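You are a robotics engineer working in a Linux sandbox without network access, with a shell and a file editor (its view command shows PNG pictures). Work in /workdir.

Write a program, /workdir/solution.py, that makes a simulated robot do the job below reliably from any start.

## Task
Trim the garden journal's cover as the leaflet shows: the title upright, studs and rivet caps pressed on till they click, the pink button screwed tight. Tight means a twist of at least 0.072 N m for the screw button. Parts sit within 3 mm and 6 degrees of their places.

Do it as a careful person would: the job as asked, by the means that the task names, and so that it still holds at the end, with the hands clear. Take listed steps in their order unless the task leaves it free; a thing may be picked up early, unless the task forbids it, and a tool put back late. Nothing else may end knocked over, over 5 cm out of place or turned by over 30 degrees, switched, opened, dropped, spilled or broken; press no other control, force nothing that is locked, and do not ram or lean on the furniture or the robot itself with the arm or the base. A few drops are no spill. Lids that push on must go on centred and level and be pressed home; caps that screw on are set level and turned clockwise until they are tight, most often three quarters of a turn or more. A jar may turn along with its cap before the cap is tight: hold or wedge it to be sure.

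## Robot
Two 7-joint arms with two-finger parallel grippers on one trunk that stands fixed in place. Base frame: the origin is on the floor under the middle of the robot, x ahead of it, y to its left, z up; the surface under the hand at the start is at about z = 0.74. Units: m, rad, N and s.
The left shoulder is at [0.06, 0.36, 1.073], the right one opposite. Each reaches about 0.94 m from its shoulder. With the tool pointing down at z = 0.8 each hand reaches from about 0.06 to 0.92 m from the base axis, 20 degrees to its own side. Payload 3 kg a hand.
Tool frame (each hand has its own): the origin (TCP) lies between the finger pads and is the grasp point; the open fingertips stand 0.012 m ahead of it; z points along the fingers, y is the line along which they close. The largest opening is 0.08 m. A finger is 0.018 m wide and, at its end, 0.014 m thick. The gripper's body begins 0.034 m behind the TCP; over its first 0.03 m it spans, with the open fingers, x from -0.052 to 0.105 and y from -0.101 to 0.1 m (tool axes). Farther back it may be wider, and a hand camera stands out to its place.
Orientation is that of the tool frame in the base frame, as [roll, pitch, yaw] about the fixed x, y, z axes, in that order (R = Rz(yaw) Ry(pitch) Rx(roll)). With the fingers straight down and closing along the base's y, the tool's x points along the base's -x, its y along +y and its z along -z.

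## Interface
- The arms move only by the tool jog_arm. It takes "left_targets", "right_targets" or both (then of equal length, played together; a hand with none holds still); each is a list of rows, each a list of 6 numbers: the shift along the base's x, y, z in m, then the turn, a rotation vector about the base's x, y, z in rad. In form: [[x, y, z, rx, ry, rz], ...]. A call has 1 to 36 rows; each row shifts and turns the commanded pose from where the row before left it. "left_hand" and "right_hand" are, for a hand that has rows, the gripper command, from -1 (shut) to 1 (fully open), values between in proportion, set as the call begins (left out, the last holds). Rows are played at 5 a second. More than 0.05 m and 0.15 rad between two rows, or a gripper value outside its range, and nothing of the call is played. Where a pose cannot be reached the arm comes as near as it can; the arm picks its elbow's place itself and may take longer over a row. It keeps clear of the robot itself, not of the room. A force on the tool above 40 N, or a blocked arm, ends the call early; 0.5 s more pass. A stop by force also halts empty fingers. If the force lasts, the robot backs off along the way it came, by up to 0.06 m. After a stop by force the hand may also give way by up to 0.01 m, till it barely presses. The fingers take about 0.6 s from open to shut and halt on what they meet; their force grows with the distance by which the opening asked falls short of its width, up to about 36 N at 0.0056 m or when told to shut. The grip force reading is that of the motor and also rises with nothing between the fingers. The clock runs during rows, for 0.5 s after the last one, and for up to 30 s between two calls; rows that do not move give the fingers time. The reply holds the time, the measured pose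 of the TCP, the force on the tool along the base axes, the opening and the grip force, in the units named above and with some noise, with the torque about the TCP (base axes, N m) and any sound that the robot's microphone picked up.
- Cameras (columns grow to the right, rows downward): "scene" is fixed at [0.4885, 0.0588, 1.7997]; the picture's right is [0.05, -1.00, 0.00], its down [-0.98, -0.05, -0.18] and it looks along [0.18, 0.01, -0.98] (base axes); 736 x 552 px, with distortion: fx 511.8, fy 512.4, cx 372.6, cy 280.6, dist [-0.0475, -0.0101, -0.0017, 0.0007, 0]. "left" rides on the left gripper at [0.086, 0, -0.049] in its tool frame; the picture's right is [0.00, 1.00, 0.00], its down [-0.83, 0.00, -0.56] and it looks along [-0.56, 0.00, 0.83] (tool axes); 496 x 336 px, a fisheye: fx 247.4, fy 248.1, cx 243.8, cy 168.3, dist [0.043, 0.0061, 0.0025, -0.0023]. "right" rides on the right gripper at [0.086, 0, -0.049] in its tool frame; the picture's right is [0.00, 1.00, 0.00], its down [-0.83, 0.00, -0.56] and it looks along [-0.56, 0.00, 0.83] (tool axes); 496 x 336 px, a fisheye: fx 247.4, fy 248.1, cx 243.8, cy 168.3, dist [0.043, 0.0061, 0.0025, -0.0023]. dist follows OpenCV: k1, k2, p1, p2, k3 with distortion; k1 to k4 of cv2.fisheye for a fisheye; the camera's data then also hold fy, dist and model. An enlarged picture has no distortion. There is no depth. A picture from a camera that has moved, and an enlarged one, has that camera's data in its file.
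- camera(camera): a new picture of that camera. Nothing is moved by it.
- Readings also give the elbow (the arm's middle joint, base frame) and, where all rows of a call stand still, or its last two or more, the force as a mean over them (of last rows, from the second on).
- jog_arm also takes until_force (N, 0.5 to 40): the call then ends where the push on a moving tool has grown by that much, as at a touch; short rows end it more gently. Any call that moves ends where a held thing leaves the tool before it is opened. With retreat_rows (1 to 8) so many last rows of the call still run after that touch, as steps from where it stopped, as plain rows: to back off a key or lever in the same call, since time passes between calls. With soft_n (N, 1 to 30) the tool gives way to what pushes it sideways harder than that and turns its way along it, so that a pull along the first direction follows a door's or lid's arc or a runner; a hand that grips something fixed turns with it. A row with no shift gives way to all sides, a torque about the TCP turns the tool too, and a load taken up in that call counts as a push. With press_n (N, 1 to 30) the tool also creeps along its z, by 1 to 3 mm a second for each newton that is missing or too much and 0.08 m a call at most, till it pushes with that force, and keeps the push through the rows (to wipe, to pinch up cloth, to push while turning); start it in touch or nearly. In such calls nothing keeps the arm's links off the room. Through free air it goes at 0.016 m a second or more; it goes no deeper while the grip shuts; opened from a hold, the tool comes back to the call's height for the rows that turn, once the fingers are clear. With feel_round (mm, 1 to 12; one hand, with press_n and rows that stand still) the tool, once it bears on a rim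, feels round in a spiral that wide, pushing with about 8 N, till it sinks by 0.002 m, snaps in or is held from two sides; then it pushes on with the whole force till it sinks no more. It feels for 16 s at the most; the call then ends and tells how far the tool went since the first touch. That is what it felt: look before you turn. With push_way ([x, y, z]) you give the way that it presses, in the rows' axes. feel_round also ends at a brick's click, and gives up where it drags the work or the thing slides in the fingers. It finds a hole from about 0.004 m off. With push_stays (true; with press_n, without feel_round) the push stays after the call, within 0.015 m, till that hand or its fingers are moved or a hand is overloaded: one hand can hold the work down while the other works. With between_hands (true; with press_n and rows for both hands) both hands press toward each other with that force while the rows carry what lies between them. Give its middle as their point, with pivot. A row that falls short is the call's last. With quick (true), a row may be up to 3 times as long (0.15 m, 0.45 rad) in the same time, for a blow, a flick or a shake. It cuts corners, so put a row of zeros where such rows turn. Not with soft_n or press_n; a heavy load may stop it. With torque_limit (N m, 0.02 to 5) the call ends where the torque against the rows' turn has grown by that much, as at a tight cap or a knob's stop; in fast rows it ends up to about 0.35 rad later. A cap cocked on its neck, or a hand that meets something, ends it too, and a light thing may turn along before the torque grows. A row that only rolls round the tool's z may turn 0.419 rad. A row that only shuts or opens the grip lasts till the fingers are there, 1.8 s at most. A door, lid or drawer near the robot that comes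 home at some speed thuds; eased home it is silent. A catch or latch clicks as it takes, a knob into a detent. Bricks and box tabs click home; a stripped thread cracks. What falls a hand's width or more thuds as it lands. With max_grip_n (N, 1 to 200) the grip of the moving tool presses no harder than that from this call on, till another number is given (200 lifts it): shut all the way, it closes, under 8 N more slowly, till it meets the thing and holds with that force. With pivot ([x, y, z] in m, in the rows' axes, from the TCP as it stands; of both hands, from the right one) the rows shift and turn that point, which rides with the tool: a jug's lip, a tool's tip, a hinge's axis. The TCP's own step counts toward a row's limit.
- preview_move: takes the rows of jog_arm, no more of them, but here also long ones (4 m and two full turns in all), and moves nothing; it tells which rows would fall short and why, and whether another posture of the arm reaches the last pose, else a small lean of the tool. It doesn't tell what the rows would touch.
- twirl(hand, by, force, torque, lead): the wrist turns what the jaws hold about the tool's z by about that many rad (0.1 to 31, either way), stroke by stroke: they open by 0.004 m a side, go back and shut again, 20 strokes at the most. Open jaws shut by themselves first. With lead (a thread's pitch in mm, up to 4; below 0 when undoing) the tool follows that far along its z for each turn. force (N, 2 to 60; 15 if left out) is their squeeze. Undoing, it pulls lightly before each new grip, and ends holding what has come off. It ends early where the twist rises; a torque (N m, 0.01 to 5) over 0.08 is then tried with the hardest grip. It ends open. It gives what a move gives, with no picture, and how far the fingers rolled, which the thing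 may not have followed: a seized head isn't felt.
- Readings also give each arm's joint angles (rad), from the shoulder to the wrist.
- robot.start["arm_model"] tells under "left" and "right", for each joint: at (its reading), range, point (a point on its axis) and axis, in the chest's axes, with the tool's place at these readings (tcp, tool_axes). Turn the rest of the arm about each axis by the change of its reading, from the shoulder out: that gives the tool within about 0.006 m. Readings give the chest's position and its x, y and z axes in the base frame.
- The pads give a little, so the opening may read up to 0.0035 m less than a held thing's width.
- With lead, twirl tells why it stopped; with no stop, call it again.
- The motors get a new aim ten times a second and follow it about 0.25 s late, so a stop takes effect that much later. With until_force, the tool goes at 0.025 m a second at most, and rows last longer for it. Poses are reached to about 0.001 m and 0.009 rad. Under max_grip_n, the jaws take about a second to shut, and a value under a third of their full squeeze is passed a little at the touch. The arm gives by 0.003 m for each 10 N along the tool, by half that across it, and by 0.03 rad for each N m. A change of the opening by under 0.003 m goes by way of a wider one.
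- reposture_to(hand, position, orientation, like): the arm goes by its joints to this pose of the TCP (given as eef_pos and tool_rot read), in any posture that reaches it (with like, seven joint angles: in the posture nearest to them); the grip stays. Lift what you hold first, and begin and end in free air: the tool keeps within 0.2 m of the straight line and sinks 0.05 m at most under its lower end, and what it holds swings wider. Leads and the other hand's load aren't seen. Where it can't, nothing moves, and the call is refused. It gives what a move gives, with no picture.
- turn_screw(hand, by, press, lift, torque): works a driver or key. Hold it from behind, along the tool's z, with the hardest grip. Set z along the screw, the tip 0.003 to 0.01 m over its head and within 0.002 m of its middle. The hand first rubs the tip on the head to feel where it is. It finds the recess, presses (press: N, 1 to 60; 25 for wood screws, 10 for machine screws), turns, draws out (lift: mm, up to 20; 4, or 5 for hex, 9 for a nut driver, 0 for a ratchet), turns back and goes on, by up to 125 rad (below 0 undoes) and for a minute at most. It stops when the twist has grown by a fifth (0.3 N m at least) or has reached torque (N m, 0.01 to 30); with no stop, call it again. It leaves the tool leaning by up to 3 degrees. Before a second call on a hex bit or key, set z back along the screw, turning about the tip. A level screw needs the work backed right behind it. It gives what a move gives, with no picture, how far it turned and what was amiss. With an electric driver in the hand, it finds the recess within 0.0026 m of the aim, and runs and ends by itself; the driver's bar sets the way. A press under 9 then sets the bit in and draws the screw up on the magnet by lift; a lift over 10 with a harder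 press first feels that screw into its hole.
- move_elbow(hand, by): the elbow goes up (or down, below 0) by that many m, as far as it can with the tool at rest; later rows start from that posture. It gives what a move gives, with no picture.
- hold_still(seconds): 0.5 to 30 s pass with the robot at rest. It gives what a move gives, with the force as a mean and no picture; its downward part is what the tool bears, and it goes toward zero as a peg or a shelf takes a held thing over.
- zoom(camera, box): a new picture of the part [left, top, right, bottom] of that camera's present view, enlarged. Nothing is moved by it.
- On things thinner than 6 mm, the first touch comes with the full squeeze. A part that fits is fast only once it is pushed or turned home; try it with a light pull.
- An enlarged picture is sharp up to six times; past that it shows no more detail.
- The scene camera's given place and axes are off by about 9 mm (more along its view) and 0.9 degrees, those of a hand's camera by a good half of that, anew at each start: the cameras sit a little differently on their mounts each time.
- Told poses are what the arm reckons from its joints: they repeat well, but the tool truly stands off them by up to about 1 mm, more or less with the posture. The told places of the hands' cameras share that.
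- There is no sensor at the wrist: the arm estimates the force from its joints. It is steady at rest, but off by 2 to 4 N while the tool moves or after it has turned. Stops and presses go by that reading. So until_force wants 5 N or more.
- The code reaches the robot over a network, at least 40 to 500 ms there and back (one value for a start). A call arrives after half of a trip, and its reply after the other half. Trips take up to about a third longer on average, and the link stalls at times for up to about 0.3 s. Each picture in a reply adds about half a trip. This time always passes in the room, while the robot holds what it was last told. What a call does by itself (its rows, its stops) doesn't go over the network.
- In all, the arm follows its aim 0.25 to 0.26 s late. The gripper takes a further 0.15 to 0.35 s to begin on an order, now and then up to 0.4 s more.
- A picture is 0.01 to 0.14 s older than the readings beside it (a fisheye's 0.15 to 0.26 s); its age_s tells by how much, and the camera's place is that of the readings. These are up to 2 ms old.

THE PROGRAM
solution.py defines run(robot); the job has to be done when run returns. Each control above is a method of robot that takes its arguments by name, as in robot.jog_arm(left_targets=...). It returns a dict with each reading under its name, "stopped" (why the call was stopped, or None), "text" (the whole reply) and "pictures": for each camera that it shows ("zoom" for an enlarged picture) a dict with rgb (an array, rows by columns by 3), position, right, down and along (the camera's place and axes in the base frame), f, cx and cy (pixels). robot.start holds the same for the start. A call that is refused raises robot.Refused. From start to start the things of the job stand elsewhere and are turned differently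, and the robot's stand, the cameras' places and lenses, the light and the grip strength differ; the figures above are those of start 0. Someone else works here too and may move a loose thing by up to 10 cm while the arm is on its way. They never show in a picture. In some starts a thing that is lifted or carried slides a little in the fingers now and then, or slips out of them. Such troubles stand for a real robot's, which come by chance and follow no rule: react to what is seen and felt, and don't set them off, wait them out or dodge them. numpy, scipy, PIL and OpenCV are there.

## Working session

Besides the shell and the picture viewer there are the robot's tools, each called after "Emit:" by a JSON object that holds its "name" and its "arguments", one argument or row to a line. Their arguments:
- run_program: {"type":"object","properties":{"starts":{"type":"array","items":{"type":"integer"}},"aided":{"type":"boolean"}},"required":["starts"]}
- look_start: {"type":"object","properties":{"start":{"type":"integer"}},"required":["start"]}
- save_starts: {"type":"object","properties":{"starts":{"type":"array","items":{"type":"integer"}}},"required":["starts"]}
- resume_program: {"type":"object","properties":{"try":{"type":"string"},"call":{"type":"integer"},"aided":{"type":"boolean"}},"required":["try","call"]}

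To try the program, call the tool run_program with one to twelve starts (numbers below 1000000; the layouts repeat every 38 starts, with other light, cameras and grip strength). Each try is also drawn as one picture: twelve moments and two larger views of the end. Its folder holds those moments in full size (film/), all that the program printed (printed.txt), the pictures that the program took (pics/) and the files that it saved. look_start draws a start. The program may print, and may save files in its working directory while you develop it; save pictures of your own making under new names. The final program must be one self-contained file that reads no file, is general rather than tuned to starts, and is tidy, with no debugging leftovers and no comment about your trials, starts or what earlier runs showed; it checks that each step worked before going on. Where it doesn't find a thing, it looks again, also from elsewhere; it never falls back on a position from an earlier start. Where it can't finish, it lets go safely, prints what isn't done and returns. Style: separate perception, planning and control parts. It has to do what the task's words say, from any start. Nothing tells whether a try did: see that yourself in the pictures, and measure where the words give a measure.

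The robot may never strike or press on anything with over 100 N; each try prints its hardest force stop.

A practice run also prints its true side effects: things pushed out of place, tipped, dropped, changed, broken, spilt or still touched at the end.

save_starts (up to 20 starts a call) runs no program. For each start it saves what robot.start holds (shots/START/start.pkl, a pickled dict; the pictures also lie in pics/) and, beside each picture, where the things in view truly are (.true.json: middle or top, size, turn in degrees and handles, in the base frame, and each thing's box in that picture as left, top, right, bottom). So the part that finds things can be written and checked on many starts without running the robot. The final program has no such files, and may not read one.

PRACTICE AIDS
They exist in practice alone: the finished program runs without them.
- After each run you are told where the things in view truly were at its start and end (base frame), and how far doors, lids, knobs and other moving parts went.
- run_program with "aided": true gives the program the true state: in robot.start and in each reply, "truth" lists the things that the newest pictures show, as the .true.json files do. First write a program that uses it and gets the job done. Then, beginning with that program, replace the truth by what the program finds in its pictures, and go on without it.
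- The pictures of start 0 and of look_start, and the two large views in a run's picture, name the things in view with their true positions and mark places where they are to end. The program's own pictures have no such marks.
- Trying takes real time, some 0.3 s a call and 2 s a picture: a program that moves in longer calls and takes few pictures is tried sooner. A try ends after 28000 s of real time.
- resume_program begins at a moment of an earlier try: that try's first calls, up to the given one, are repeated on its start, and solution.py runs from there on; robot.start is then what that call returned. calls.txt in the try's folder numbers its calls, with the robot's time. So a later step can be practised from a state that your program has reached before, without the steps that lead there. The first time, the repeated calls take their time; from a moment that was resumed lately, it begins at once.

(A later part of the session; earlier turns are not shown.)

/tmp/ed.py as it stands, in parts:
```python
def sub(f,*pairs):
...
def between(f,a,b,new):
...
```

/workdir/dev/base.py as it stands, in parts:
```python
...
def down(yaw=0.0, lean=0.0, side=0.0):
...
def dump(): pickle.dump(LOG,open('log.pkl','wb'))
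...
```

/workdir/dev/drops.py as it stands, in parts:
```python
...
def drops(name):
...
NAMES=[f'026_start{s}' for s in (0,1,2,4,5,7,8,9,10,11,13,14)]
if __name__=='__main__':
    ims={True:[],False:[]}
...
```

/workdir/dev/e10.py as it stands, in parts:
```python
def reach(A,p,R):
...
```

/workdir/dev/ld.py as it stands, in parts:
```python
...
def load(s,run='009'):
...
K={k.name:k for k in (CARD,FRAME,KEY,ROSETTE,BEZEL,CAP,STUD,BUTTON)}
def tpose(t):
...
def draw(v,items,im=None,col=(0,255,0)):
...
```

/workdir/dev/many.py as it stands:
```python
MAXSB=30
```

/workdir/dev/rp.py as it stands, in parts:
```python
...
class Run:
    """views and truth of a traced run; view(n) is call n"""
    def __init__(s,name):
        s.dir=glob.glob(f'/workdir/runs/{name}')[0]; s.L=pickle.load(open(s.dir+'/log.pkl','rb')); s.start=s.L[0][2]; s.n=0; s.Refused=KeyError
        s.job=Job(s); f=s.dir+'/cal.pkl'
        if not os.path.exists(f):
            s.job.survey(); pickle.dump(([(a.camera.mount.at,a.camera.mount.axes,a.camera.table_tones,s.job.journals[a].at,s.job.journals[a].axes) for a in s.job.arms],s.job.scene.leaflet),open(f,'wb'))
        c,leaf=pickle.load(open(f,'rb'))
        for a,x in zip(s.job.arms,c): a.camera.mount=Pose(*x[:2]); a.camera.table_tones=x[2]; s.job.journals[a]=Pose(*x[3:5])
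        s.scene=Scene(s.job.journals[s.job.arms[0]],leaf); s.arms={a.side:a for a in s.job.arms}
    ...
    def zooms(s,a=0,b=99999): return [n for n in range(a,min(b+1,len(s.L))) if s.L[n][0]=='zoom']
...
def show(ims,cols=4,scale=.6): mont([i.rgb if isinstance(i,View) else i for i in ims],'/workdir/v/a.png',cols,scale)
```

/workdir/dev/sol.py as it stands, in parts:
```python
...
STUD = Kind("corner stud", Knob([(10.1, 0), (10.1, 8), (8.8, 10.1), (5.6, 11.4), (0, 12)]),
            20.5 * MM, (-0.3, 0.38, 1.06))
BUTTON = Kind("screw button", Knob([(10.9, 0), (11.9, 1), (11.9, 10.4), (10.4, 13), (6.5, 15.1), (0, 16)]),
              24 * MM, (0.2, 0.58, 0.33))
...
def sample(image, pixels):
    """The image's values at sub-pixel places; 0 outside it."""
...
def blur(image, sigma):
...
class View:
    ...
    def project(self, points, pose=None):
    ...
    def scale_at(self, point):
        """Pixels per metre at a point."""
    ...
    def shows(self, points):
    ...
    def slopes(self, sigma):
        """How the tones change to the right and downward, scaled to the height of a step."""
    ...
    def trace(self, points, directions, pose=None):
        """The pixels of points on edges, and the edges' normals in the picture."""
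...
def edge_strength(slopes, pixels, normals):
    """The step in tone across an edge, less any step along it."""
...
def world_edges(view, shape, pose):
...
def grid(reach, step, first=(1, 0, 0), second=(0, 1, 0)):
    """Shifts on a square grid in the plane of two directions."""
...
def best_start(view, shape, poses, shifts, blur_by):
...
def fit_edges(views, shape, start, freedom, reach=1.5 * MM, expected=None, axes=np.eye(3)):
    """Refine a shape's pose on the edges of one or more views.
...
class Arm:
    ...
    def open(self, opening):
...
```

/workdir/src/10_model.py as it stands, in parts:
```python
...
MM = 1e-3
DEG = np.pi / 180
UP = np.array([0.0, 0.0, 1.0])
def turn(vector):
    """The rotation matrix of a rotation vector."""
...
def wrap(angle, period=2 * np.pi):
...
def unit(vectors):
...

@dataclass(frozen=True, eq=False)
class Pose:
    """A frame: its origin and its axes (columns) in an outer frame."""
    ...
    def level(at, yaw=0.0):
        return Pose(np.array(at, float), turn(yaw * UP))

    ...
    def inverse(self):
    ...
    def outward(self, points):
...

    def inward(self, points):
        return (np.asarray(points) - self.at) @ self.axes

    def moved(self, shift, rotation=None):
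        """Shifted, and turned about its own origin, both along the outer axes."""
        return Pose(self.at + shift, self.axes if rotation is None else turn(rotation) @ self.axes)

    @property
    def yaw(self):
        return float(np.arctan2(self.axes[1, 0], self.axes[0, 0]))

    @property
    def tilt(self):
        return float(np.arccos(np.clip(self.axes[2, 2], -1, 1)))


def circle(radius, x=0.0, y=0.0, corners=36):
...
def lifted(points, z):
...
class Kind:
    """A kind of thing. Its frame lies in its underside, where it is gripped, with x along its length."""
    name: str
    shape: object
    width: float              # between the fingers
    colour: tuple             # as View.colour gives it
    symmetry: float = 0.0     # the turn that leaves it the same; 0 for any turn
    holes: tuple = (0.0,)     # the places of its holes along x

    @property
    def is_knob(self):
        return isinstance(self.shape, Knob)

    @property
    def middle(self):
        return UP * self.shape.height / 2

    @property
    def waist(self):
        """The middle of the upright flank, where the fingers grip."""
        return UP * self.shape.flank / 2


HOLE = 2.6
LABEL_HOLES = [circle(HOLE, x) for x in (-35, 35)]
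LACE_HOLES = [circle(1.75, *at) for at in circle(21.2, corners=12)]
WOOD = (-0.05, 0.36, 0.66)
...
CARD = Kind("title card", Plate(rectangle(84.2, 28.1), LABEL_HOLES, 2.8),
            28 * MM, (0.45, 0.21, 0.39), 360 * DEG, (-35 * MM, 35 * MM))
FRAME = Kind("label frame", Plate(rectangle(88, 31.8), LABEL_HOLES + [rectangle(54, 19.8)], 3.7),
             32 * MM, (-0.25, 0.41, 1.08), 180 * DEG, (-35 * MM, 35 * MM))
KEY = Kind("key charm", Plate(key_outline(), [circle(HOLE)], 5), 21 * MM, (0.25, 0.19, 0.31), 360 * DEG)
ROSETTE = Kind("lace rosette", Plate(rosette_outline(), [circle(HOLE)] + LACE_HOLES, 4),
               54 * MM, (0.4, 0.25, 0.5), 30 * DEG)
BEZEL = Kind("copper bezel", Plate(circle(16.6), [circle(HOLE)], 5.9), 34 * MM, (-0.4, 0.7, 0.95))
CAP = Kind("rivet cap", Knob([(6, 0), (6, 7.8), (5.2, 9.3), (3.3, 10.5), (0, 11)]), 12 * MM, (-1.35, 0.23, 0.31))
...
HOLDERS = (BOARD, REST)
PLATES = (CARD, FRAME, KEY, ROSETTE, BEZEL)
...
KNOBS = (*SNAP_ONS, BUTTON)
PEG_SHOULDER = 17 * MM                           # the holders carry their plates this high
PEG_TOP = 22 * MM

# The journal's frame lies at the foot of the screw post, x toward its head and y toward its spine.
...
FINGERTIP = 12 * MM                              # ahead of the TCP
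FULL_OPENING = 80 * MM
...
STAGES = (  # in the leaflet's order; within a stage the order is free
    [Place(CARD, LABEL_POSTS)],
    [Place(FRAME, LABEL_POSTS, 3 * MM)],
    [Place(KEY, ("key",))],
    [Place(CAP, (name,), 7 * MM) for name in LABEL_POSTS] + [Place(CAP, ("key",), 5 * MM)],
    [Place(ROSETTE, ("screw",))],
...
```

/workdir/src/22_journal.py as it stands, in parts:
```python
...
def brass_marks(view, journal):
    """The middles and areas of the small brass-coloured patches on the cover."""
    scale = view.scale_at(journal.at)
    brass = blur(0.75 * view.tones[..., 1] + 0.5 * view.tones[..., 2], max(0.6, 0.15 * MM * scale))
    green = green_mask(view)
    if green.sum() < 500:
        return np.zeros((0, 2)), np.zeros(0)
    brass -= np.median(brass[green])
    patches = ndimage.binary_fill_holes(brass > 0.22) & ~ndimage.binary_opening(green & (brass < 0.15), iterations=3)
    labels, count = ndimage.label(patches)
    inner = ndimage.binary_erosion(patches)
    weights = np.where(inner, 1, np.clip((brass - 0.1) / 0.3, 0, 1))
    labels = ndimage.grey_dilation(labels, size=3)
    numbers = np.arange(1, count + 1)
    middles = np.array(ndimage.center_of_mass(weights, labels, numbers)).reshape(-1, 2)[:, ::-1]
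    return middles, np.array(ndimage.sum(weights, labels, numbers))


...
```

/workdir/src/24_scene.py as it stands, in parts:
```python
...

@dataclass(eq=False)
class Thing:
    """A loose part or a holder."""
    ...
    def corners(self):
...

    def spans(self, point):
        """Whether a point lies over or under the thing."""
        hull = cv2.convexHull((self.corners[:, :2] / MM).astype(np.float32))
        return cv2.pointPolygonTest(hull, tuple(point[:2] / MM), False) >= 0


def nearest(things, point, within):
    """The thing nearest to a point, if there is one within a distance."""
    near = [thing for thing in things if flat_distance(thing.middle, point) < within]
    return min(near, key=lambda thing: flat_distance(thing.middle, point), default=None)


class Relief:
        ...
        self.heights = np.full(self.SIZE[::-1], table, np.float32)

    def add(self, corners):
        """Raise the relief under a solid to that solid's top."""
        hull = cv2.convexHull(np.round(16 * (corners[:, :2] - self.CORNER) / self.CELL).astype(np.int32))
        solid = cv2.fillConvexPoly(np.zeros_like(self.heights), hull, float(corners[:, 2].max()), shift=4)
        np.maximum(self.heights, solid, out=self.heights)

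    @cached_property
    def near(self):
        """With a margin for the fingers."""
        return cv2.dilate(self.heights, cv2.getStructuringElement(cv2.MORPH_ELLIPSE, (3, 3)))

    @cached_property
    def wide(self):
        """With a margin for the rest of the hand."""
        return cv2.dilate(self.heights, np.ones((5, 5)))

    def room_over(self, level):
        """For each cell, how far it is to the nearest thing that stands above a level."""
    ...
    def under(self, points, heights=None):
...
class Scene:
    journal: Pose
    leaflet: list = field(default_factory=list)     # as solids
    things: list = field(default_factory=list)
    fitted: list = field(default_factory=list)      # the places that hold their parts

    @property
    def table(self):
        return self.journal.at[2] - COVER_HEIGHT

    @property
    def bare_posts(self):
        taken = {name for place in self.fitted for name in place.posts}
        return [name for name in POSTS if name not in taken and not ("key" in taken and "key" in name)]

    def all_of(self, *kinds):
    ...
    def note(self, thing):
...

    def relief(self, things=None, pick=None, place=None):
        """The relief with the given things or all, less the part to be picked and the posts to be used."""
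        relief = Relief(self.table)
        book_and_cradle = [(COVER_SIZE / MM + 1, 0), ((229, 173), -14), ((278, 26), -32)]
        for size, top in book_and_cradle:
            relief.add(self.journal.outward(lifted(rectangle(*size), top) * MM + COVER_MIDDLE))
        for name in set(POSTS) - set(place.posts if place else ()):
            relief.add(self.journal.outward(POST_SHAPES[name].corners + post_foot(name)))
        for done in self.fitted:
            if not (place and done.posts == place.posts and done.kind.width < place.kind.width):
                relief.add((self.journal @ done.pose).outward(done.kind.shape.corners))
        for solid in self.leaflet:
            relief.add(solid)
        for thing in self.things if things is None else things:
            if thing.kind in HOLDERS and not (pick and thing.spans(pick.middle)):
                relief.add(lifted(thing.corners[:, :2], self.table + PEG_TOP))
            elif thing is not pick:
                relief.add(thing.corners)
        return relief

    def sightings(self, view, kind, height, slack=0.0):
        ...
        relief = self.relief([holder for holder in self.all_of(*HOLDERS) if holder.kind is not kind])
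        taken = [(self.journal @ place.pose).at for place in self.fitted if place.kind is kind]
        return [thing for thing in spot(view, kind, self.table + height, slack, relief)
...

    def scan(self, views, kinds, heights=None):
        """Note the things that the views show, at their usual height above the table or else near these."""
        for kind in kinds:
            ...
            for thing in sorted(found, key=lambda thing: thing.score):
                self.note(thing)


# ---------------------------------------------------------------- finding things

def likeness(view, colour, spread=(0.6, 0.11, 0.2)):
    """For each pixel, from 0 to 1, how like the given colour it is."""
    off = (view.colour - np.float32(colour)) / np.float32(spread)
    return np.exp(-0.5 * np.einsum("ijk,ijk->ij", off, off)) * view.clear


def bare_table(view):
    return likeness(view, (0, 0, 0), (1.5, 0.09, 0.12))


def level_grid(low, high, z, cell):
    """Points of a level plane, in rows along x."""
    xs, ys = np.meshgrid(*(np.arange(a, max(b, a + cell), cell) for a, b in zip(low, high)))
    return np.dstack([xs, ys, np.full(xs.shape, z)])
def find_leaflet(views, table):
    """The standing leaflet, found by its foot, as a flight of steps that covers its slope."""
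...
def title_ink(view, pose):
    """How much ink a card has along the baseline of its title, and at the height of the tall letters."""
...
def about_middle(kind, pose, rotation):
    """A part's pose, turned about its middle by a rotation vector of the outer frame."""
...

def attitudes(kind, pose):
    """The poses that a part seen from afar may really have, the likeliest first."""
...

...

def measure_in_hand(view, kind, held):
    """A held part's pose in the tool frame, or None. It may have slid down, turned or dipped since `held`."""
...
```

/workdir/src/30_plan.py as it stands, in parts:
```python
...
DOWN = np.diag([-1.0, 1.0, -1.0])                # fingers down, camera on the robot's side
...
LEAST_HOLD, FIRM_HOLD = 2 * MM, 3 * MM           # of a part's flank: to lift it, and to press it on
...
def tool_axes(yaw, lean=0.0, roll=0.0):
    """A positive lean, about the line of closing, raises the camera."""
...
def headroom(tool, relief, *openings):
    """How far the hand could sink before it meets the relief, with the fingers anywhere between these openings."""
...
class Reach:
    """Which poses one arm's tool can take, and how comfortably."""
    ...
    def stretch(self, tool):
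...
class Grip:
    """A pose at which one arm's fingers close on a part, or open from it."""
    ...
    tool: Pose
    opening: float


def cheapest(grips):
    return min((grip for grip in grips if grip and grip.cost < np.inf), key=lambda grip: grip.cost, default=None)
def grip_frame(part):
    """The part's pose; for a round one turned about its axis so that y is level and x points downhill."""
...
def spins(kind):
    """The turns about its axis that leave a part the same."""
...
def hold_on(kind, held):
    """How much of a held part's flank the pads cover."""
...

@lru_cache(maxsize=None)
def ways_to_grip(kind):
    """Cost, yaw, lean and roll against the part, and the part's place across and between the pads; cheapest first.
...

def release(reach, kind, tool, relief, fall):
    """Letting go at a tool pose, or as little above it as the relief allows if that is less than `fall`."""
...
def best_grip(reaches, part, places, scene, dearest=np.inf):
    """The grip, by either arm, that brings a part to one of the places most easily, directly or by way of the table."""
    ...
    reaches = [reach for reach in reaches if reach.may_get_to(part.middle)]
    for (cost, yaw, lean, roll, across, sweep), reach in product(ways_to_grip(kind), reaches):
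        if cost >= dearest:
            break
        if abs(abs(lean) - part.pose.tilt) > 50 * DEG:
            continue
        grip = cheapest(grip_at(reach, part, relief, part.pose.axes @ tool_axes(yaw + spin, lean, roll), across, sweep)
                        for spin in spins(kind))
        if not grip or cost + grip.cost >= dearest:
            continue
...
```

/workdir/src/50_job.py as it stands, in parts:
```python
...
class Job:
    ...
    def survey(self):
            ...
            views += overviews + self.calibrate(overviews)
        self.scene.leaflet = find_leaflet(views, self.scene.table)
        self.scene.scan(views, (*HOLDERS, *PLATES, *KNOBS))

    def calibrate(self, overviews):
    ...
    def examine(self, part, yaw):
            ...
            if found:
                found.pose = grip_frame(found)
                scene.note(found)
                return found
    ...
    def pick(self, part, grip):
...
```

```bash
cd /workdir/dev && cat > u5.py <<'EOF'
import pickle,sys,glob,numpy as np
np.set_printoptions(precision=2,suppress=True,linewidth=200)
for d in sorted(glob.glob(f'/workdir/runs/{sys.argv[1]}')):
    L=pickle.load(open(d+'/log.pkl','rb')); out=[]
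    for s in ('left','right'):
        rg=np.array(L[0][2]['arm_model'][s]['range']); J=np.array([r[s+'_joint angles'] for _,_,r in L if s+'_joint angles' in r]); E=np.array([r[s+'_elbow'] for _,_,r in L if s+'_elbow' in r])
        out+=[np.minimum(J-rg[:,0],rg[:,1]-J).min(0),round(E[:,2].min(),2)]
    print(d[-3:],*out)
print(rg.T, np.array(L[0][2]['arm_model']['right']['axis']))
L=pickle.load(open('/workdir/runs/025_start79/log.pkl','rb'))
for n in (0,34,50,98,120,164,272,279,280,283,293,535,540,545,548,552,596): r=L[n][2]; print(n,np.array(r.get('right_joint angles',0)),np.array(r.get('right_elbow',0)),np.array(r.get('right_eef_pos',0)))
EOF
python3 u5.py '025_*'
```

```text
t76 [0.92 0.4  0.42 0.33 2.1  1.03 0.76] 1.07 [2.1  0.42 2.4  0.32 2.18 0.93 0.89] 1.07
t77 [1.84 0.43 2.1  0.32 2.06 0.82 0.23] 1.08 [2.11 0.43 2.35 0.32 2.28 0.75 0.96] 1.08
t78 [1.97 0.4  2.43 0.32 2.21 0.85 0.78] 1.08 [1.9  0.33 2.03 0.32 2.07 0.74 0.96] 1.05
t79 [1.25 0.38 1.9  0.32 1.79 0.91 0.6 ] 1.07 [0.01 0.1  0.71 0.32 1.19 1.03 0.54] 1.04
t80 [2.19 0.69 2.32 0.32 2.2  0.85 0.8 ] 1.17 [2.13 0.48 2.32 0.32 2.19 0.82 0.95] 1.1
t81 [2.19 0.38 2.28 0.31 2.21 0.88 0.34] 1.07 [2.2  0.55 2.43 0.32 2.22 1.09 0.94] 1.12
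t82 [2.2  0.48 2.2  0.32 2.24 0.85 0.98] 1.09 [1.99 0.48 2.21 0.33 2.43 1.23 0.98] 1.1
t83 [2.38 0.44 2.09 0.32 2.06 1.   0.22] 1.09 [2.06 0.41 2.14 0.32 2.17 0.84 0.93] 1.07
t84 [2.09 0.59 2.45 0.32 2.21 1.03 0.97] 1.13 [2.26 0.49 2.44 0.28 2.18 0.68 0.95] 1.1
t85 [2.36 0.56 2.3  0.31 2.2  0.91 0.52] 1.12 [2.17 0.51 2.39 0.32 2.19 1.23 0.95] 1.11
t86 [2.08 0.39 2.09 0.32 2.05 1.07 0.22] 1.07 [1.89 0.47 2.06 0.32 2.19 0.74 0.94] 1.09
t87 [1.71 0.38 2.06 0.33 2.19 0.73 0.9 ] 1.07 [2.26 0.54 2.44 0.32 2.19 0.91 0.95] 1.12
[[-2.86 -1.73 -2.86  0.1  -2.86 -0.58 -3.65]
 [ 2.86  1.73  2.86  3.04  2.86  3.12  2.08]] [[ 0.    0.    1.  ]
 [-0.12  0.99  0.  ]
 [-0.03 -0.    1.  ]
 [-0.2   0.98 -0.  ]
 [ 0.82  0.16 -0.55]
 [-0.19  0.98 -0.  ]
 [ 0.   -0.   -1.  ]]
0 [ 0.15  0.17  0.08  1.91 -0.02  1.07  0.23] [ 0.19 -0.33  1.37] [ 0.64 -0.23  1.05]
34 0 0 0
50 [-0.11 -0.55 -0.38  2.71 -0.24  0.97 -0.3 ] [-0.04 -0.38  1.38] [ 0.38 -0.53  1.02]
98 [ 0.3  -0.7  -0.77  2.69 -0.53  1.07 -0.07] [-0.07 -0.46  1.35] [ 0.38 -0.53  1.02]
120 [ 0.7  -1.11 -1.06  2.63 -0.92  1.39  0.25] [-0.1  -0.59  1.25] [ 0.38 -0.53  1.02]
164 [ 0.61 -0.99 -1.02  2.65 -0.83  1.28  0.18] [-0.1  -0.55  1.28] [ 0.38 -0.53  1.02]
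272 [ 0.6  -0.98 -1.01  2.65 -0.83  1.28  0.18] [-0.1  -0.55  1.29] [ 0.38 -0.53  1.02]
279 0 0 0
280 [ 2.85 -1.57 -1.59  2.   -1.59  1.98 -0.46] [ 0.39 -0.37  1.07] [0.42 0.01 0.84]
283 [ 2.85 -1.57 -1.59  2.   -1.59  1.98 -0.46] [ 0.39 -0.37  1.07] [0.42 0.01 0.84]
293 [ 0.87 -1.39 -1.11  2.6  -1.09  1.64  0.39] [-0.08 -0.64  1.16] [ 0.38 -0.53  1.02]
535 [ 0.59 -0.96 -1.    2.65 -0.81  1.27  0.17] [-0.1  -0.55  1.29] [ 0.38 -0.53  1.02]
540 0 0 0
545 [ 2.77 -1.31 -2.15  1.31 -1.11  1.12 -0.81] [ 0.38 -0.41  1.11] [ 0.76 -0.16  0.77]
548 [ 2.86 -1.59 -1.61  1.26 -1.58  1.53 -0.59] [ 0.39 -0.37  1.06] [ 0.72 -0.03  0.84]
552 [ 2.85 -1.63 -1.57  1.26 -1.62  1.56 -0.58] [ 0.39 -0.37  1.05] [ 0.72 -0.02  0.84]
596 [ 0.48  1.23 -0.29  0.97  0.34  0.89 -0.17] [ 0.36 -0.23  1.1 ] [ 0.81 -0.12  0.75]
```

```bash
cd /workdir/dev && sed -n '/^362 /,$p' ../runs/025_start86/trace.txt | grep "examine\|measure \|pick" | cut -c1-130; cat > p1.py <<'EOF'
from ed import *
sub('10_model.py',
'''    holes: tuple = (0.0,)     # the places of its holes along x
''','''    pegs: tuple = ()          # those that carry it on its holder: their place along x and radius, in mm
''',
'''LACE_HOLES =''','''LABEL_PEGS = ((-35, 5), (35, 5))
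LACE_HOLES =''',
'''360 * DEG, (-35 * MM, 35 * MM))''','''360 * DEG, LABEL_PEGS)''',
'''180 * DEG, (-35 * MM, 35 * MM))''','''180 * DEG, LABEL_PEGS)''',
'''[circle(HOLE)], 5), 21 * MM, (0.25, 0.19, 0.31), 360 * DEG)''','''[circle(HOLE)], 5),
           21 * MM, (0.25, 0.19, 0.31), 360 * DEG, ((0, 5), (52, 7)))''',
'''(0.4, 0.25, 0.5), 30 * DEG)''','''(0.4, 0.25, 0.5), 30 * DEG, ((0, 9),))''',
'''5.9), 34 * MM, (-0.4, 0.7, 0.95))''','''5.9), 34 * MM, (-0.4, 0.7, 0.95), pegs=((0, 8),))''',
'''    @property
    def waist(self):''','''    @property
    def centre(self):
        """Halfway between its ends."""
        return (self.shape.corners.min(axis=0) + self.shape.corners.max(axis=0)) / 2

    @property
    def waist(self):''')
sub('22_journal.py','''weights = np.where(inner, 1, np.clip((brass - 0.1) / 0.3, 0, 1))''','''weights = np.where(inner, 1, np.clip((brass - 0.1) / 0.3, 1e-6, 1))''',
'''    numbers = np.arange(1, count + 1)
''','''    numbers = np.unique(labels[labels > 0])
''','''    labels, count = ndimage.label(patches)
    inner''','''    inner''','''ndimage.grey_dilation(labels, size=3)''','''ndimage.grey_dilation(ndimage.label(patches)[0], size=3)''')
between('24_scene.py','''    def spans(self, point):''','''def nearest(things''','''    @property
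    def centre(self):
        return self.pose.outward(self.kind.centre)


''')
sub('24_scene.py',
'''    leaflet: list = field(default_factory=list)     # as solids
''','''    fixtures: list = field(default_factory=list)    # the leaflet and the holders' pegs, as solids
''',
'''    fitted: list = field(default_factory=list)      # the places that hold their parts
''','''    fitted: list = field(default_factory=list)      # the places that hold their parts
    failed_grips: list = field(default_factory=list)
''',
'''        for solid in self.leaflet:
            relief.add(solid)
        for thing in self.things if things is None else things:
            if thing.kind in HOLDERS and not (pick and thing.spans(pick.middle)):
                relief.add(lifted(thing.corners[:, :2], self.table + PEG_TOP))
            elif thing is not pick:
''','''        for solid in self.fixtures:
            relief.add(solid)
        for thing in self.things if things is None else things:
            if thing is not pick:
''',
'''    def relief(self, things=None''','''    def note_pegs(self, plate):
        """Add the pegs that a plate hides while it lies on its holder."""
        for x, radius in plate.kind.pegs:
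            shoulder, pin = lifted(circle(radius, x), 0), lifted(circle(1.5, x), 5)
            self.fixtures += [plate.pose.outward(shoulder * MM), plate.pose.outward(pin * MM)]

    def relief(self, things=None''',
'''for place in self.fitted if place.kind is kind]''','''for place in self.fitted if place.kind.is_knob and kind.is_knob]''',
'''                self.note(thing)


''','''                self.note(thing)

    def hunches(self, views, kind, near):
        """Guesses at where a part lies near a point, in whatever attitude: spots with its colour in all views."""
        ground, known = self.relief(self.all_of(*HOLDERS)), self.relief()
        spots = level_grid(near[:2] - 0.14, near[:2] + 0.14, 0, 3 * MM).reshape(-1, 3)
        spots[:, 2] = ground.under(spots)
        spots = spots[(known.under(spots, known.wide - ground.wide) == 0) & (spots[:, 2] < self.journal.at[2] + 0.015)]
        spots = np.concatenate([spots + share * kind.shape.radius * UP for share in (0.1, 0.4, 0.7, 1)])
        weights = np.prod([sample(blur(tint(view, kind) ** 2, 0.2 * kind.width * view.scale_at(near)),
                                  view.project(spots)) for view in views], axis=0)
        for _ in range(5):
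            best = spots[weights.argmax()]
            weights[np.linalg.norm((spots - best)[:, :2], axis=1) < 30 * MM] = 0
            yield Thing(kind, Pose.level(best - kind.centre))


''',
'''def bare_table(view):''','''def tint(view, kind):
    """A lenient likeness, for a part that may be lit from any side."""
    return likeness(view, kind.colour, (1.3, 0.18, 0.35))


def bare_table(view):''')
sub('10_model.py','''PEG_TOP = 22 * MM
''','')
between('24_scene.py','def attitudes(kind, pose):','def measure_in_hand','''def hole_shows(view, pose):
    """Whether a knob turns its underside, with the dark hole, to the camera."""
    hole, face = (sample(view.tones, view.project(pose.outward(lifted(circle(radius * MM), 0))))[:, 0]
                  for radius in (1, 4.3))
    return unit(pose.inward(view.pose.at))[2] < -0.3 and np.percentile(face, 20) - np.median(hole) > 0.3


def attitudes(kind, pose):
    """The poses that a part seen from afar may really have."""
    if kind.is_knob:
        upright = Pose.level(pose.outward(kind.middle) - kind.middle)
        tipped = [circle(tilt * DEG, corners=ways) for tilt, ways in ((0, 1), (88, 12), (135, 6), (165, 6))]
        return [about_middle(kind, upright, rotation) for rotation in lifted(np.concatenate(tipped), 0)]
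    if kind is KEY:
        return [pose, pose @ Pose.level([53 * MM, 0, 0], np.pi)]
    return [pose]


def locate(views, thing):
    """The pose of a plate that may lie anyhow near where it was seen: a random search that narrows down."""
    kind, shape, rng = thing.kind, thing.kind.shape, np.random.default_rng(0)
    some = np.linspace(0, len(shape.rim) - 1, 60).astype(int)
    rim, ways = lifted(shape.rim[some], shape.height) - kind.centre, shape.directions[some]
    levers = np.sqrt(rim.var(axis=0).sum() - rim.var(axis=0))
    charts = [tint(view, kind) for view in views]
    at = rng.normal(thing.centre, 10 * MM, (6000, 3))
    axes = turn(rng.normal(0, 35 * DEG, at.shape) * (1 - UP)) @ turn(rng.uniform(-np.pi, np.pi, at.shape) * UP)
    for step in np.geomspace(4 * MM, 0.4 * MM, 14):
        points, directions, inward = (local @ axes.swapaxes(1, 2) for local in (rim, ways, np.cross(UP, ways)))
        points, scores = points + at[:, None], 0
        for view, chart in zip(views, charts):
            sigma = max(0.8, 0.6 * step * view.scale_at(thing.centre))
            strength = edge_strength(view.slopes(sigma), *view.trace(points, directions))
            inside, outside = sample(blur(chart, sigma), view.project([points + by * MM * inward for by in (1.5, -1.5)]))
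            scores += np.mean(strength / (strength + 0.15) * (inside - 0.3 * outside), axis=1)
        best = np.repeat(np.argsort(-scores)[:100], 15)
        sizes = step * np.tile(np.linspace(0, 1, 15), 100)[:, None]
        at = at[best] + sizes * rng.normal(size=(len(best), 3))
        axes = axes[best] @ turn(sizes * rng.normal(size=(len(best), 3)) / levers)
    return Pose(at[0] - axes[0] @ kind.centre, axes[0])


def with_title_upright(views, pose):
    """A card's pose, turned end for end or turned over as its title shows."""
    baseline, top = title_ink(max(views, key=lambda view: unit(pose.inward(view.pose.at))[2]), pose)
    if max(baseline, top) < 0.025:
        return about_middle(CARD, pose, np.pi * pose.axes[:, 1])
    return about_middle(CARD, pose, np.pi * pose.axes[:, 2]) if top > baseline else pose


def measure(views, thing):
    """Fit a part on close views. Its height and tilt are measured only if they show it from different sides."""
    kind = thing.kind
    sights = unit(np.array([thing.middle - view.pose.at for view in views]))
    all_round = np.min(sights @ sights.T) < np.cos(12 * DEG)
    slack = 3 * MM if all_round else 0.2 * MM
    freedom = [3 * MM + slack, 3 * MM + slack, slack, *[slack / kind.shape.radius / 2] * 2, 5 * DEG]
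    fits = []
    for guess in attitudes(kind, thing.pose):
        guess = best_start(views[0], kind.shape, [guess], grid(3 * MM, 0.5 * MM), 0.4 * MM)
        sight = unit(guess.at - views[0].pose.at)
        guess = best_start(views[-1], kind.shape, [guess], np.linspace(-3, 3, 25)[:, None] * slack * sight, 0.4 * MM)
        fits.append(fit_edges(views, kind.shape, guess, freedom))
    if all_round and not kind.is_knob and max(fit.support for fit in fits) < 0.7:
        fits.append(fit_edges(views, kind.shape, locate(views, thing), [slack] * 3 + [10 * DEG] * 3))

    def rating(fit):
        if kind.is_knob:
            return fit.support + 0.2 * (fit.pose.tilt < 20 * DEG) + 0.3 * any(hole_shows(v, fit.pose) for v in views)
        return fit.support + 0.04 * (fit is fits[0])

    best = max(fits, key=rating)
    if best.support < 0.5 or best.in_view < 0.4:
        return None
    pose = best.pose
    if not kind.is_knob and pose.tilt > 90 * DEG:
        pose = about_middle(kind, pose, np.pi * pose.axes[:, 0])
    return Thing(kind, with_title_upright(views, pose) if kind is CARD else pose, best.support)


''')
sub('50_job.py','''self.scene.leaflet = find_leaflet(views, self.scene.table)
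        self.scene.scan(views, (*HOLDERS, *PLATES, *KNOBS))
''','''self.scene.fixtures = find_leaflet(views, self.scene.table)
        self.scene.scan(views, (*HOLDERS, *PLATES, *KNOBS))
        for plate in self.scene.all_of(*PLATES):
            self.scene.note_pegs(plate)
''')
EOF
python3 p1.py && ../build.sh dev/trace.py dev/many.py && cat > u6.py <<'EOF'
from drops import *
def coloured(view, kind, pose):
    pixels, normals = view.trace(*world_edges(view, kind.shape, pose))
    step = 1.5*MM*view.scale_at(pose.at)*normals
    a=sample(tint(view, kind), np.array([pixels+step, pixels-step]))
    return np.mean(a.max(axis=0)[sample(view.clear,pixels)>.99])
knobs=sys.argv[1]=='k'
for n in NAMES:
    R=Run(n)
    for d in drops(n):
        k=d['kind']
        if k.is_knob!=knobs or d['centre'][2]>.82 or (knobs and n.endswith('t8')): continue
        views=[R.view(w) for w in d['close'][:2]]; sight=unit(d['centre']-views[0].pose.at)
        g=Thing(k,Pose.level(d['centre']+sight*(.004 if knobs or d['tilt']<5 else .012),d['yaw']*DEG)@Pose.level(-k.centre))
        t=time.time(); f=measure(views,g); t=time.time()-t
        if f is None: print(n[9:],k.name,d['tilt'],'NONE'); continue
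        e=np.linalg.norm(f.centre-d['centre'])*1e3; c=np.mean([coloured(v,k,f.pose) for v in views]); tt=d['tilt'] if knobs else min(d['tilt'],180-d['tilt'])
        if e>2.5 or abs(tt-f.pose.tilt/DEG)>7 or f.score<.6 or c<.6 or (knobs and tt>10) or k is CARD: print(n[9:],k.name,d['tilt'],'err %.1f tilt %.0f sup %.2f col %.2f %.1fs'%(e,f.pose.tilt/DEG,f.score,c,t),(np.array(title_ink(views[0],f.pose))*100,round(wrap(f.pose.yaw-d['yaw']*DEG)/DEG)) if k is CARD else '',flush=True)
EOF
python3 u6.py k > /tmp/a.txt 2>&1 & python3 u6.py p > /tmp/b.txt 2>&1; wait; cat /tmp/a.txt /tmp/b.txt
```

```text
367  1008 > examine [<stud P[725.7  20.4 741.1] y-0.0 t0.0 s0.69> -1.222]
373  1028   measure   -> <stud P[725.9  20.2 740.3] y0.1 t2.4 s0.76>  
373  1028 > pick [<grip c0.1 P[725.7  20.3 754.6] y110.0 t180.0 o34>]
0 rivet cap 86.0 err 0.9 tilt 85 sup 0.97 col 0.83 1.9s 
2 corner stud 40.0 err 1.1 tilt 3 sup 0.71 col 0.80 1.7s 
4 corner stud 164.0 err 1.8 tilt 161 sup 0.77 col 0.83 1.8s 
5 rivet cap 86.0 err 1.0 tilt 86 sup 0.93 col 0.86 1.8s 
7 corner stud 164.0 err 0.9 tilt 166 sup 0.69 col 0.80 1.9s 
7 screw button 165.0 err 0.2 tilt 169 sup 0.97 col 0.93 2.7s 
9 corner stud 164.0 err 0.8 tilt 162 sup 0.70 col 0.83 1.6s 
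9 screw button 165.0 err 1.1 tilt 170 sup 0.94 col 0.62 1.7s 
13 rivet cap 180.0 err 1.6 tilt 174 sup 0.85 col 0.69 2.1s 
14 rivet cap 144.0 err 1.6 tilt 144 sup 0.96 col 0.75 2.2s 
0 title card 0.0 err 1.9 tilt 1 sup 0.95 col 0.99 0.1s (array([19.18,  2.98], dtype=float32), 0)
1 title card 0.0 err 0.8 tilt 0 sup 0.86 col 0.99 0.1s (array([19.59,  2.87], dtype=float32), 0)
2 title card 0.0 err 1.1 tilt 1 sup 0.96 col 1.00 0.1s (array([28.65,  3.72], dtype=float32), 0)
4 title card 16.0 err 0.5 tilt 16 sup 0.87 col 0.99 1.2s (array([26.16,  3.31], dtype=float32), 0)
5 title card 16.0 err 0.4 tilt 16 sup 0.99 col 0.99 2.1s (array([38.7 ,  4.64], dtype=float32), 0)
5 key charm 180.0 NONE
7 title card 34.0 err 0.9 tilt 28 sup 0.68 col 0.97 1.5s (array([25.33,  4.05], dtype=float32), 0)
8 title card 0.0 err 1.8 tilt 1 sup 0.82 col 0.99 0.1s (array([26.02,  3.25], dtype=float32), 0)
8 key charm 18.0 err 0.7 tilt 19 sup 0.58 col 0.88 1.3s 
9 title card 43.0 err 1.5 tilt 43 sup 0.96 col 0.98 1.3s (array([20.54,  3.5 ], dtype=float32), 0)
10 title card 30.0 err 1.1 tilt 31 sup 0.88 col 0.99 1.7s (array([27.25,  3.43], dtype=float32), 0)
11 title card 16.0 err 0.8 tilt 16 sup 0.90 col 0.99 1.9s (array([27.82,  3.43], dtype=float32), 0)
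13 title card 0.0 err 1.4 tilt 1 sup 0.92 col 0.99 0.1s (array([31.47,  4.18], dtype=float32), 0)
13 key charm 0.0 err 12.4 tilt 60 sup 0.81 col 0.69 1.5s 
14 title card 38.0 err 1.2 tilt 38 sup 0.85 col 0.96 1.5s (array([18.77,  2.96], dtype=float32), 0)
```

```bash
cd /workdir/dev && sed -i 's/s.job.scene.leaflet/s.job.scene.fixtures[:67]/' rp.py && cat > u7.py <<'EOF'
from drops import *
ims=[]
for n,k in (('026_start5',KEY),('026_start13',KEY),('026_start10',STUD)):
    R=Run(n); d=next(d for d in drops(n) if d['kind'] is k)
    views=[R.view(w) for w in d['close'][:2]]
    g=Pose.level(d['centre'],d['yaw']*DEG)@Pose.level(-k.centre)
    f=fit_edges(views,k.shape,g,[3*MM]*3+[5*DEG]*3); print(f.support,f.in_view)
    ims+=[draw(v,[(k.shape,f.pose)],col=(255,0,0)) for v in views]
R=Run('025_start79'); views=[R.view(w) for w in R.zooms(99,103)[-2:]]
f=measure(views,Thing(BUTTON,Pose.level([.8835,.0437,.7383]))); print(f.score)
ims+=[draw(v,[(BUTTON.shape,f.pose)]) for v in views]
show(ims,4,.9)
EOF
python3 u7.py
```

```text
0.7822349570200573 1.0
0.5916666666666667 1.0
0.6722222222222223 1.0
0.5611111111111111
```

View /workdir/v/a.png

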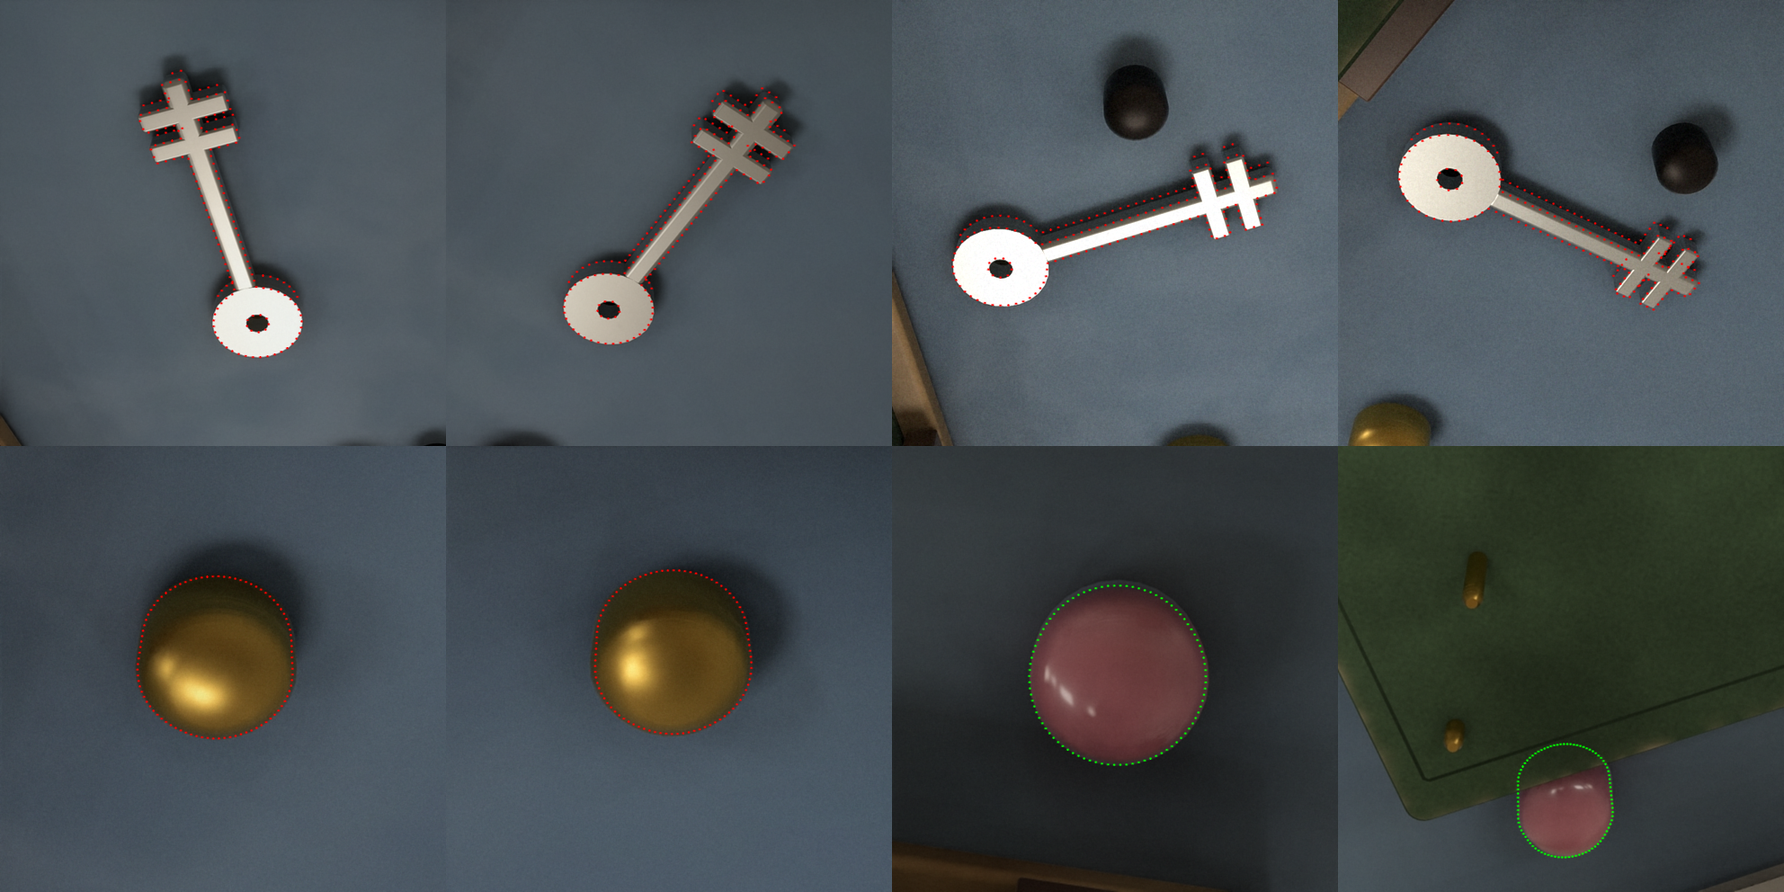

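```bash
cd /workdir/dev && cat > p2.py <<'EOF'
from ed import *
sub('24_scene.py',
'''def locate(views, thing):
    """The pose of a plate that may lie anyhow near where it was seen: a random search that narrows down."""''',
'''def locate(views, thing, tilt):
    """The pose of a plate that lies near where it was seen, with about a tilt: a random search that narrows down."""''',
'''rng.normal(0, 35 * DEG, at.shape)''','''rng.normal(0, tilt, at.shape)''',
'''    if all_round and not kind.is_knob and max(fit.support for fit in fits) < 0.7:
        fits.append(fit_edges(views, kind.shape, locate(views, thing), [slack] * 3 + [10 * DEG] * 3))

    def rating(fit):
        if kind.is_knob:
            return fit.support + 0.2 * (fit.pose.tilt < 20 * DEG) + 0.3 * any(hole_shows(v, fit.pose) for v in views)
        return fit.support + 0.04 * (fit is fits[0])
''','''    for tilt in (8, 25, 45):
        if all_round and not kind.is_knob and max(fit.support for fit in fits) < 0.7:
            fits.append(fit_edges(views, kind.shape, locate(views, thing, tilt * DEG), [slack] * 3 + [10 * DEG] * 3))

    def rating(fit):
        if kind.is_knob:
            return fit.support - 0.2 * min(fit.pose.tilt, 1) + 0.3 * any(hole_shows(view, fit.pose) for view in views)
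        return fit.support - 0.4 * np.sin(fit.pose.tilt) ** 2 + 0.03 * (fit is fits[0])
''','((0, 1), (88, 12), (135, 6), (165, 6))','((0, 1), (40, 6), (88, 12), (135, 6), (165, 6))',
'''max(baseline, top) < 0.025''','''max(baseline, top) < 0.08''')
between('30_plan.py','@lru_cache(maxsize=None)\ndef ways_to_grip','def release(','''@dataclass(order=True)
class Way:
    """How the fingers may stand on a part; in mm and degrees."""
    cost: float
    along: float              # from the part's usual grip toward its end
    yaw: float                # the tool's turns against the part
    lean: float
    roll: float
    across: float             # how far the part is off the middle of a pad
    sweep: float              # and off the middle between the pads; closing sweeps a knob there, which adds reach


@lru_cache(maxsize=None)
def ways_to_grip(kind):
    """The cheapest first."""
    strip = kind in (CARD, FRAME)
    farthest = (FULL_OPENING - kind.width) / MM / 2 - 3
    choices = product(range(-36, 37, 18) if strip else [0],
                      (0, -25, 25, -50, 50) if kind is KEY else [0], (0, 180) if kind in (CARD, KEY) else [0],
                      {*range(-180, 180, 5), *np.arange(2.5, 25, 5)},
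                      (*range(-12, 13, 2), -20, 20, -28, 28) if strip else range(-24, 25, 12) if kind is KEY else [0],
                      (0, -4, 4, -7, 7), np.linspace(-farthest, farthest, 5) if kind.is_knob else [0])
    return sorted(Way(abs(along) / 9 + abs(yaw) / 15 + max(lean / 10, -lean / 8) + abs(roll) / 3
                      + (across / 4.6) ** 4 + 2 * bool(sweep) + abs(sweep) / 30, along, yaw + end, lean, roll, across, sweep)
                  for along, yaw, end, lean, roll, across, sweep in choices)


def grip_at(reach, part, relief, way, spin, failed):
    """The grip in a given way that goes as deep as is useful and as the relief allows, or None."""
    kind = part.kind
    axes = part.pose.axes @ tool_axes(way.yaw * DEG + spin, way.lean * DEG, way.roll * DEG)
    if axes[2, 2] > -np.cos(51 * DEG) or abs(axes[2, 1]) > 0.45:
        return None
    waist = part.pose.outward(kind.waist + [way.along * MM, 0, 0])
    depth = kind.waist[2] - 2.3 * MM if kind.is_knob and part.pose.tilt < 1 else max(6.5, 3.5 + abs(way.roll) / 4) * MM
    deepest = Pose(waist - axes @ [way.across * MM, way.sweep * MM, FINGERTIP - depth], axes)
    if reach.stretch(deepest) > 0.722:
        return None
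    ground_error = relief.under(waist) - part.corners[:, 2].min()
    ground_error *= abs(ground_error) < 3 * MM
    options = []
    for play, narrowness in ((6 * MM, 1), (14 * MM, 0)):
        opening = min(kind.width + play + 2 * abs(way.sweep) * MM, FULL_OPENING)
        room = ground_error + headroom(deepest, relief, kind.width, opening)
        for gap, lowness in ((0.5 * MM, 1), (2.3 * MM, 0)):
            tool = deepest.moved(max(0, gap - room) * UP)
            hold = hold_on(kind, tool.inverse() @ Pose(waist, part.pose.axes) @ Pose.level(-kind.waist))
            if hold <= LEAST_HOLD or abs(tool.inward(waist)[0]) > 8 * MM:
                break
            repeats = sum(np.linalg.norm(tool.at - old.at) < 9 * MM and abs(axes[:, 1] @ old.axes[:, 1]) > 0.93
                          for old in failed)
            cost = reach.cost(tool) + narrowness + lowness + max(0, 5.5 - hold / MM) ** 2 / 3 + 2.5 * repeats
            options.append(Grip(reach, cost, tool, opening, hold))
        if not options:
            break
    return cheapest(options)


''')
sub('30_plan.py','''    opening: float

''','''    opening: float
    hold: float = 0.0         # how much of the part's flank the pads will cover

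''','''    for (cost, yaw, lean, roll, across, sweep), reach in product(ways_to_grip(kind), reaches):
        if cost >= dearest:
            break
        if abs(abs(lean) - part.pose.tilt) > 50 * DEG:
            continue
        grip = cheapest(grip_at(reach, part, relief, part.pose.axes @ tool_axes(yaw + spin, lean, roll), across, sweep)
                        for spin in spins(kind))
''','''    for way, reach in product(ways_to_grip(kind), reaches):
        cost = way.cost
        if cost >= dearest:
            break
        if abs(np.hypot(way.lean, way.roll) - part.pose.tilt / DEG) > 50:
            continue
        grip = cheapest(grip_at(reach, part, relief, way, spin, scene.failed_grips) for spin in spins(kind))
''')
sub('24_scene.py','''    @property
    def corners(self):
        return self.pose.outward(self.kind.shape.corners)
''','''    @cached_property
    def corners(self):
        return self.pose.outward(self.kind.shape.corners)
''','''@dataclass(eq=False)
class Thing''','''@dataclass(frozen=True, eq=False)
class Thing''')
sub('50_job.py','''                found.pose = grip_frame(found)
''','''                found = replace(found, pose=grip_frame(found))
''')
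sub('10_model.py','''        return Pose(np.array(at, float), turn(yaw * UP))''','''        return Pose(np.array(at, float), turn(yaw * UP) if yaw else np.eye(3))''')
EOF
python3 p2.py && ../build.sh dev/trace.py dev/many.py && cat > u8.py <<'EOF'
"""measure all drops, store scenes for planning tests"""
from drops import *
out=[]
for n in NAMES[int(sys.argv[1])::2]:
    R=Run(n); T={(t['name'],*np.round(t['centre'],2)):t for v in R.zooms(0,34) for t in (R.L[v][2].get('truth') or []) if t['name'] in K}
    things=[Thing(K[t['name']],tpose(t)@Pose.level([0,0,0],np.pi/2*('board' in t['name']))) for t in T.values()]
    for d in drops(n):
        k=d['kind']; knobs=k.is_knob
        if d['centre'][2]>.82 or (knobs and n.endswith('t8')): continue
        views=[R.view(w) for w in d['close'][:2]]; sight=unit(d['centre']-views[0].pose.at)
        g=Thing(k,Pose.level(d['centre']+sight*(.004 if knobs or d['tilt']<5 else .012),d['yaw']*DEG)@Pose.level(-k.centre))
        t=time.time(); f=measure(views,g); t=time.time()-t
        if f is None: print(n[9:],k.name,d['tilt'],'NONE'); continue
        e=np.linalg.norm(f.centre-d['centre'])*1e3; tt=d['tilt'] if knobs else min(d['tilt'],180-d['tilt'])
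        if e>2.5 or abs(tt-f.pose.tilt/DEG)>7 or f.score<.58: print(n[9:],k.name,d['tilt'],'err %.1f tilt %.0f sup %.2f %.1fs'%(e,f.pose.tilt/DEG,f.score,t),flush=True)
        out.append((n,k.name,(f.pose.at,f.pose.axes),(R.scene.journal.at,R.scene.journal.axes),R.scene.fixtures,[(t.kind.name,t.pose.at,t.pose.axes) for t in things],[a.reach.shoulder for a in R.job.arms]))
pickle.dump(out,open(f'/tmp/drops{sys.argv[1]}.pkl','wb'))
EOF
python3 u8.py 0 > /tmp/a.txt 2>&1 & python3 u8.py 1 > /tmp/b.txt 2>&1; wait; cat /tmp/a.txt /tmp/b.txt
cat > u9.py <<'EOF'
from rp import *
def cases():
  for n,k,p,j,fix,things,sh in pickle.load(open('/tmp/drops0.pkl','rb'))+pickle.load(open('/tmp/drops1.pkl','rb')):
    k=K[k]; sc=Scene(Pose(*j),list(fix)); part=Thing(k,Pose(*p)); part=replace(part,pose=grip_frame(part))
    i=next(i for i,s in enumerate(STAGES) if s[0].kind is k)
    for a,b,c in things:
        t=Thing(K[a],Pose(b,c)); sc.note_pegs(t)
        if t.kind in HOLDERS or any(t.kind is s[0].kind for s in STAGES[i+1:]): sc.note(t)
    sc.note(part)
    yield n,sc,part,STAGES[i],[Reach(s) for s in sh]
if __name__=='__main__':
  for m,(n,sc,part,places,reaches) in enumerate(cases()):
    if m%2!=int(sys.argv[1]): continue
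    t=time.time(); g=best_grip(reaches,part,places,sc); t=time.time()-t
    if g is None: print(n[9:],part.kind.name,part.middle*1e3,round(part.pose.tilt/DEG),'NO GRIP %.0fs'%t)
    elif g.cost>6: print(n[9:],part.kind.name,round(part.pose.tilt/DEG),'cost %.1f hold %.1f'%(g.cost,g.hold*1e3),g.tool.inward(part.middle)*1e3,np.round(Rotation.from_matrix(DOWN@part.pose.axes.T@g.tool.axes).as_euler('ZYX')/DEG),'%.0fs'%t)
EOF
python3 u9.py 0 > /tmp/a.txt 2>&1 & python3 u9.py 1 > /tmp/b.txt 2>&1; wait; cat /tmp/a.txt /tmp/b.txt | sort -k2,3
```

```text
2 corner stud 40.0 err 1.1 tilt 3 sup 0.71 2.2s
4 corner stud 161 cost 18.5 hold 5.7 [ 9.29  0.68 11.47] [-20.  55. 180.] 3s
7 corner stud 166 cost 18.0 hold 5.9 [ 4.84  0.24 11.34] [-10.  50. 180.] 2s
9 corner stud 162 cost 17.8 hold 6.0 [ 4.97 -0.   11.14] [  0.  55. 180.] 3s
1 key charm 15 cost 8.9 hold 2.6 [-0.12  0.54 11.86] [50. 15. -0.] 1s
8 key charm [708.02 -91.48 761.15] 19 NO GRIP 2s
10 label frame [739.43 357.82 757.47] 31 NO GRIP 2s
7 label frame 18 cost 14.3 hold 2.2 [-4.   -0.31  8.35] [180.   0.  12.] 4s
9 label frame [661.72 341.78 761.39] 48 NO GRIP 1s
13 lace rosette [652.32 235.3  765.91] 69 NO GRIP 0s
14 lace rosette [659.38 235.04 764.47] 67 NO GRIP 0s
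4 lace rosette 62 cost 21.4 hold 3.0 [-7.95  1.92 10.98] [-60.  70.   0.] 0s
0 rivet cap 85 cost 10.2 hold 4.9 [-6.56 -0.    9.74] [  0. -40.   0.] 1s
1 rivet cap [558.82 159.07 748.4 ] 0 NO GRIP 8s
11 rivet cap 0 cost 6.5 hold 4.0 [ -0.01 -31.    10.34] [-10. -10.   0.] 1s
13 rivet cap 0 cost 7.0 hold 5.1 [-3.44 -0.    9.43] [170.  30.   0.] 1s
13 rivet cap 174 cost 18.0 hold 5.0 [ 7.67 -0.45 11.82] [ 30.  55. 180.] 2s
14 rivet cap 144 cost 16.8 hold 5.6 [ 8.8   0.59 10.8 ] [-10.  70. 180.] 1s
5 rivet cap 86 cost 13.2 hold 6.9 [ 1.95 -0.    8.68] [-180.   80.    0.] 2s
7 screw button 169 cost 18.0 hold 5.6 [ 6.97 -0.   13.37] [  0.  50. 180.] 2s
9 screw button 170 cost 18.5 hold 10.2 [3.04 0.   9.01] [  0.  45. 180.] 1s
4 title card 16 cost 13.7 hold 2.0 [-40.17   0.78   9.9 ] [-0.  0. -6.] 2s
7 title card 29 cost 19.2 hold 2.1 [0.02 0.04 4.7 ] [  0.   0. -28.] 2s
9 title card [733.47 132.15 792.28] 43 NO GRIP 2s
```

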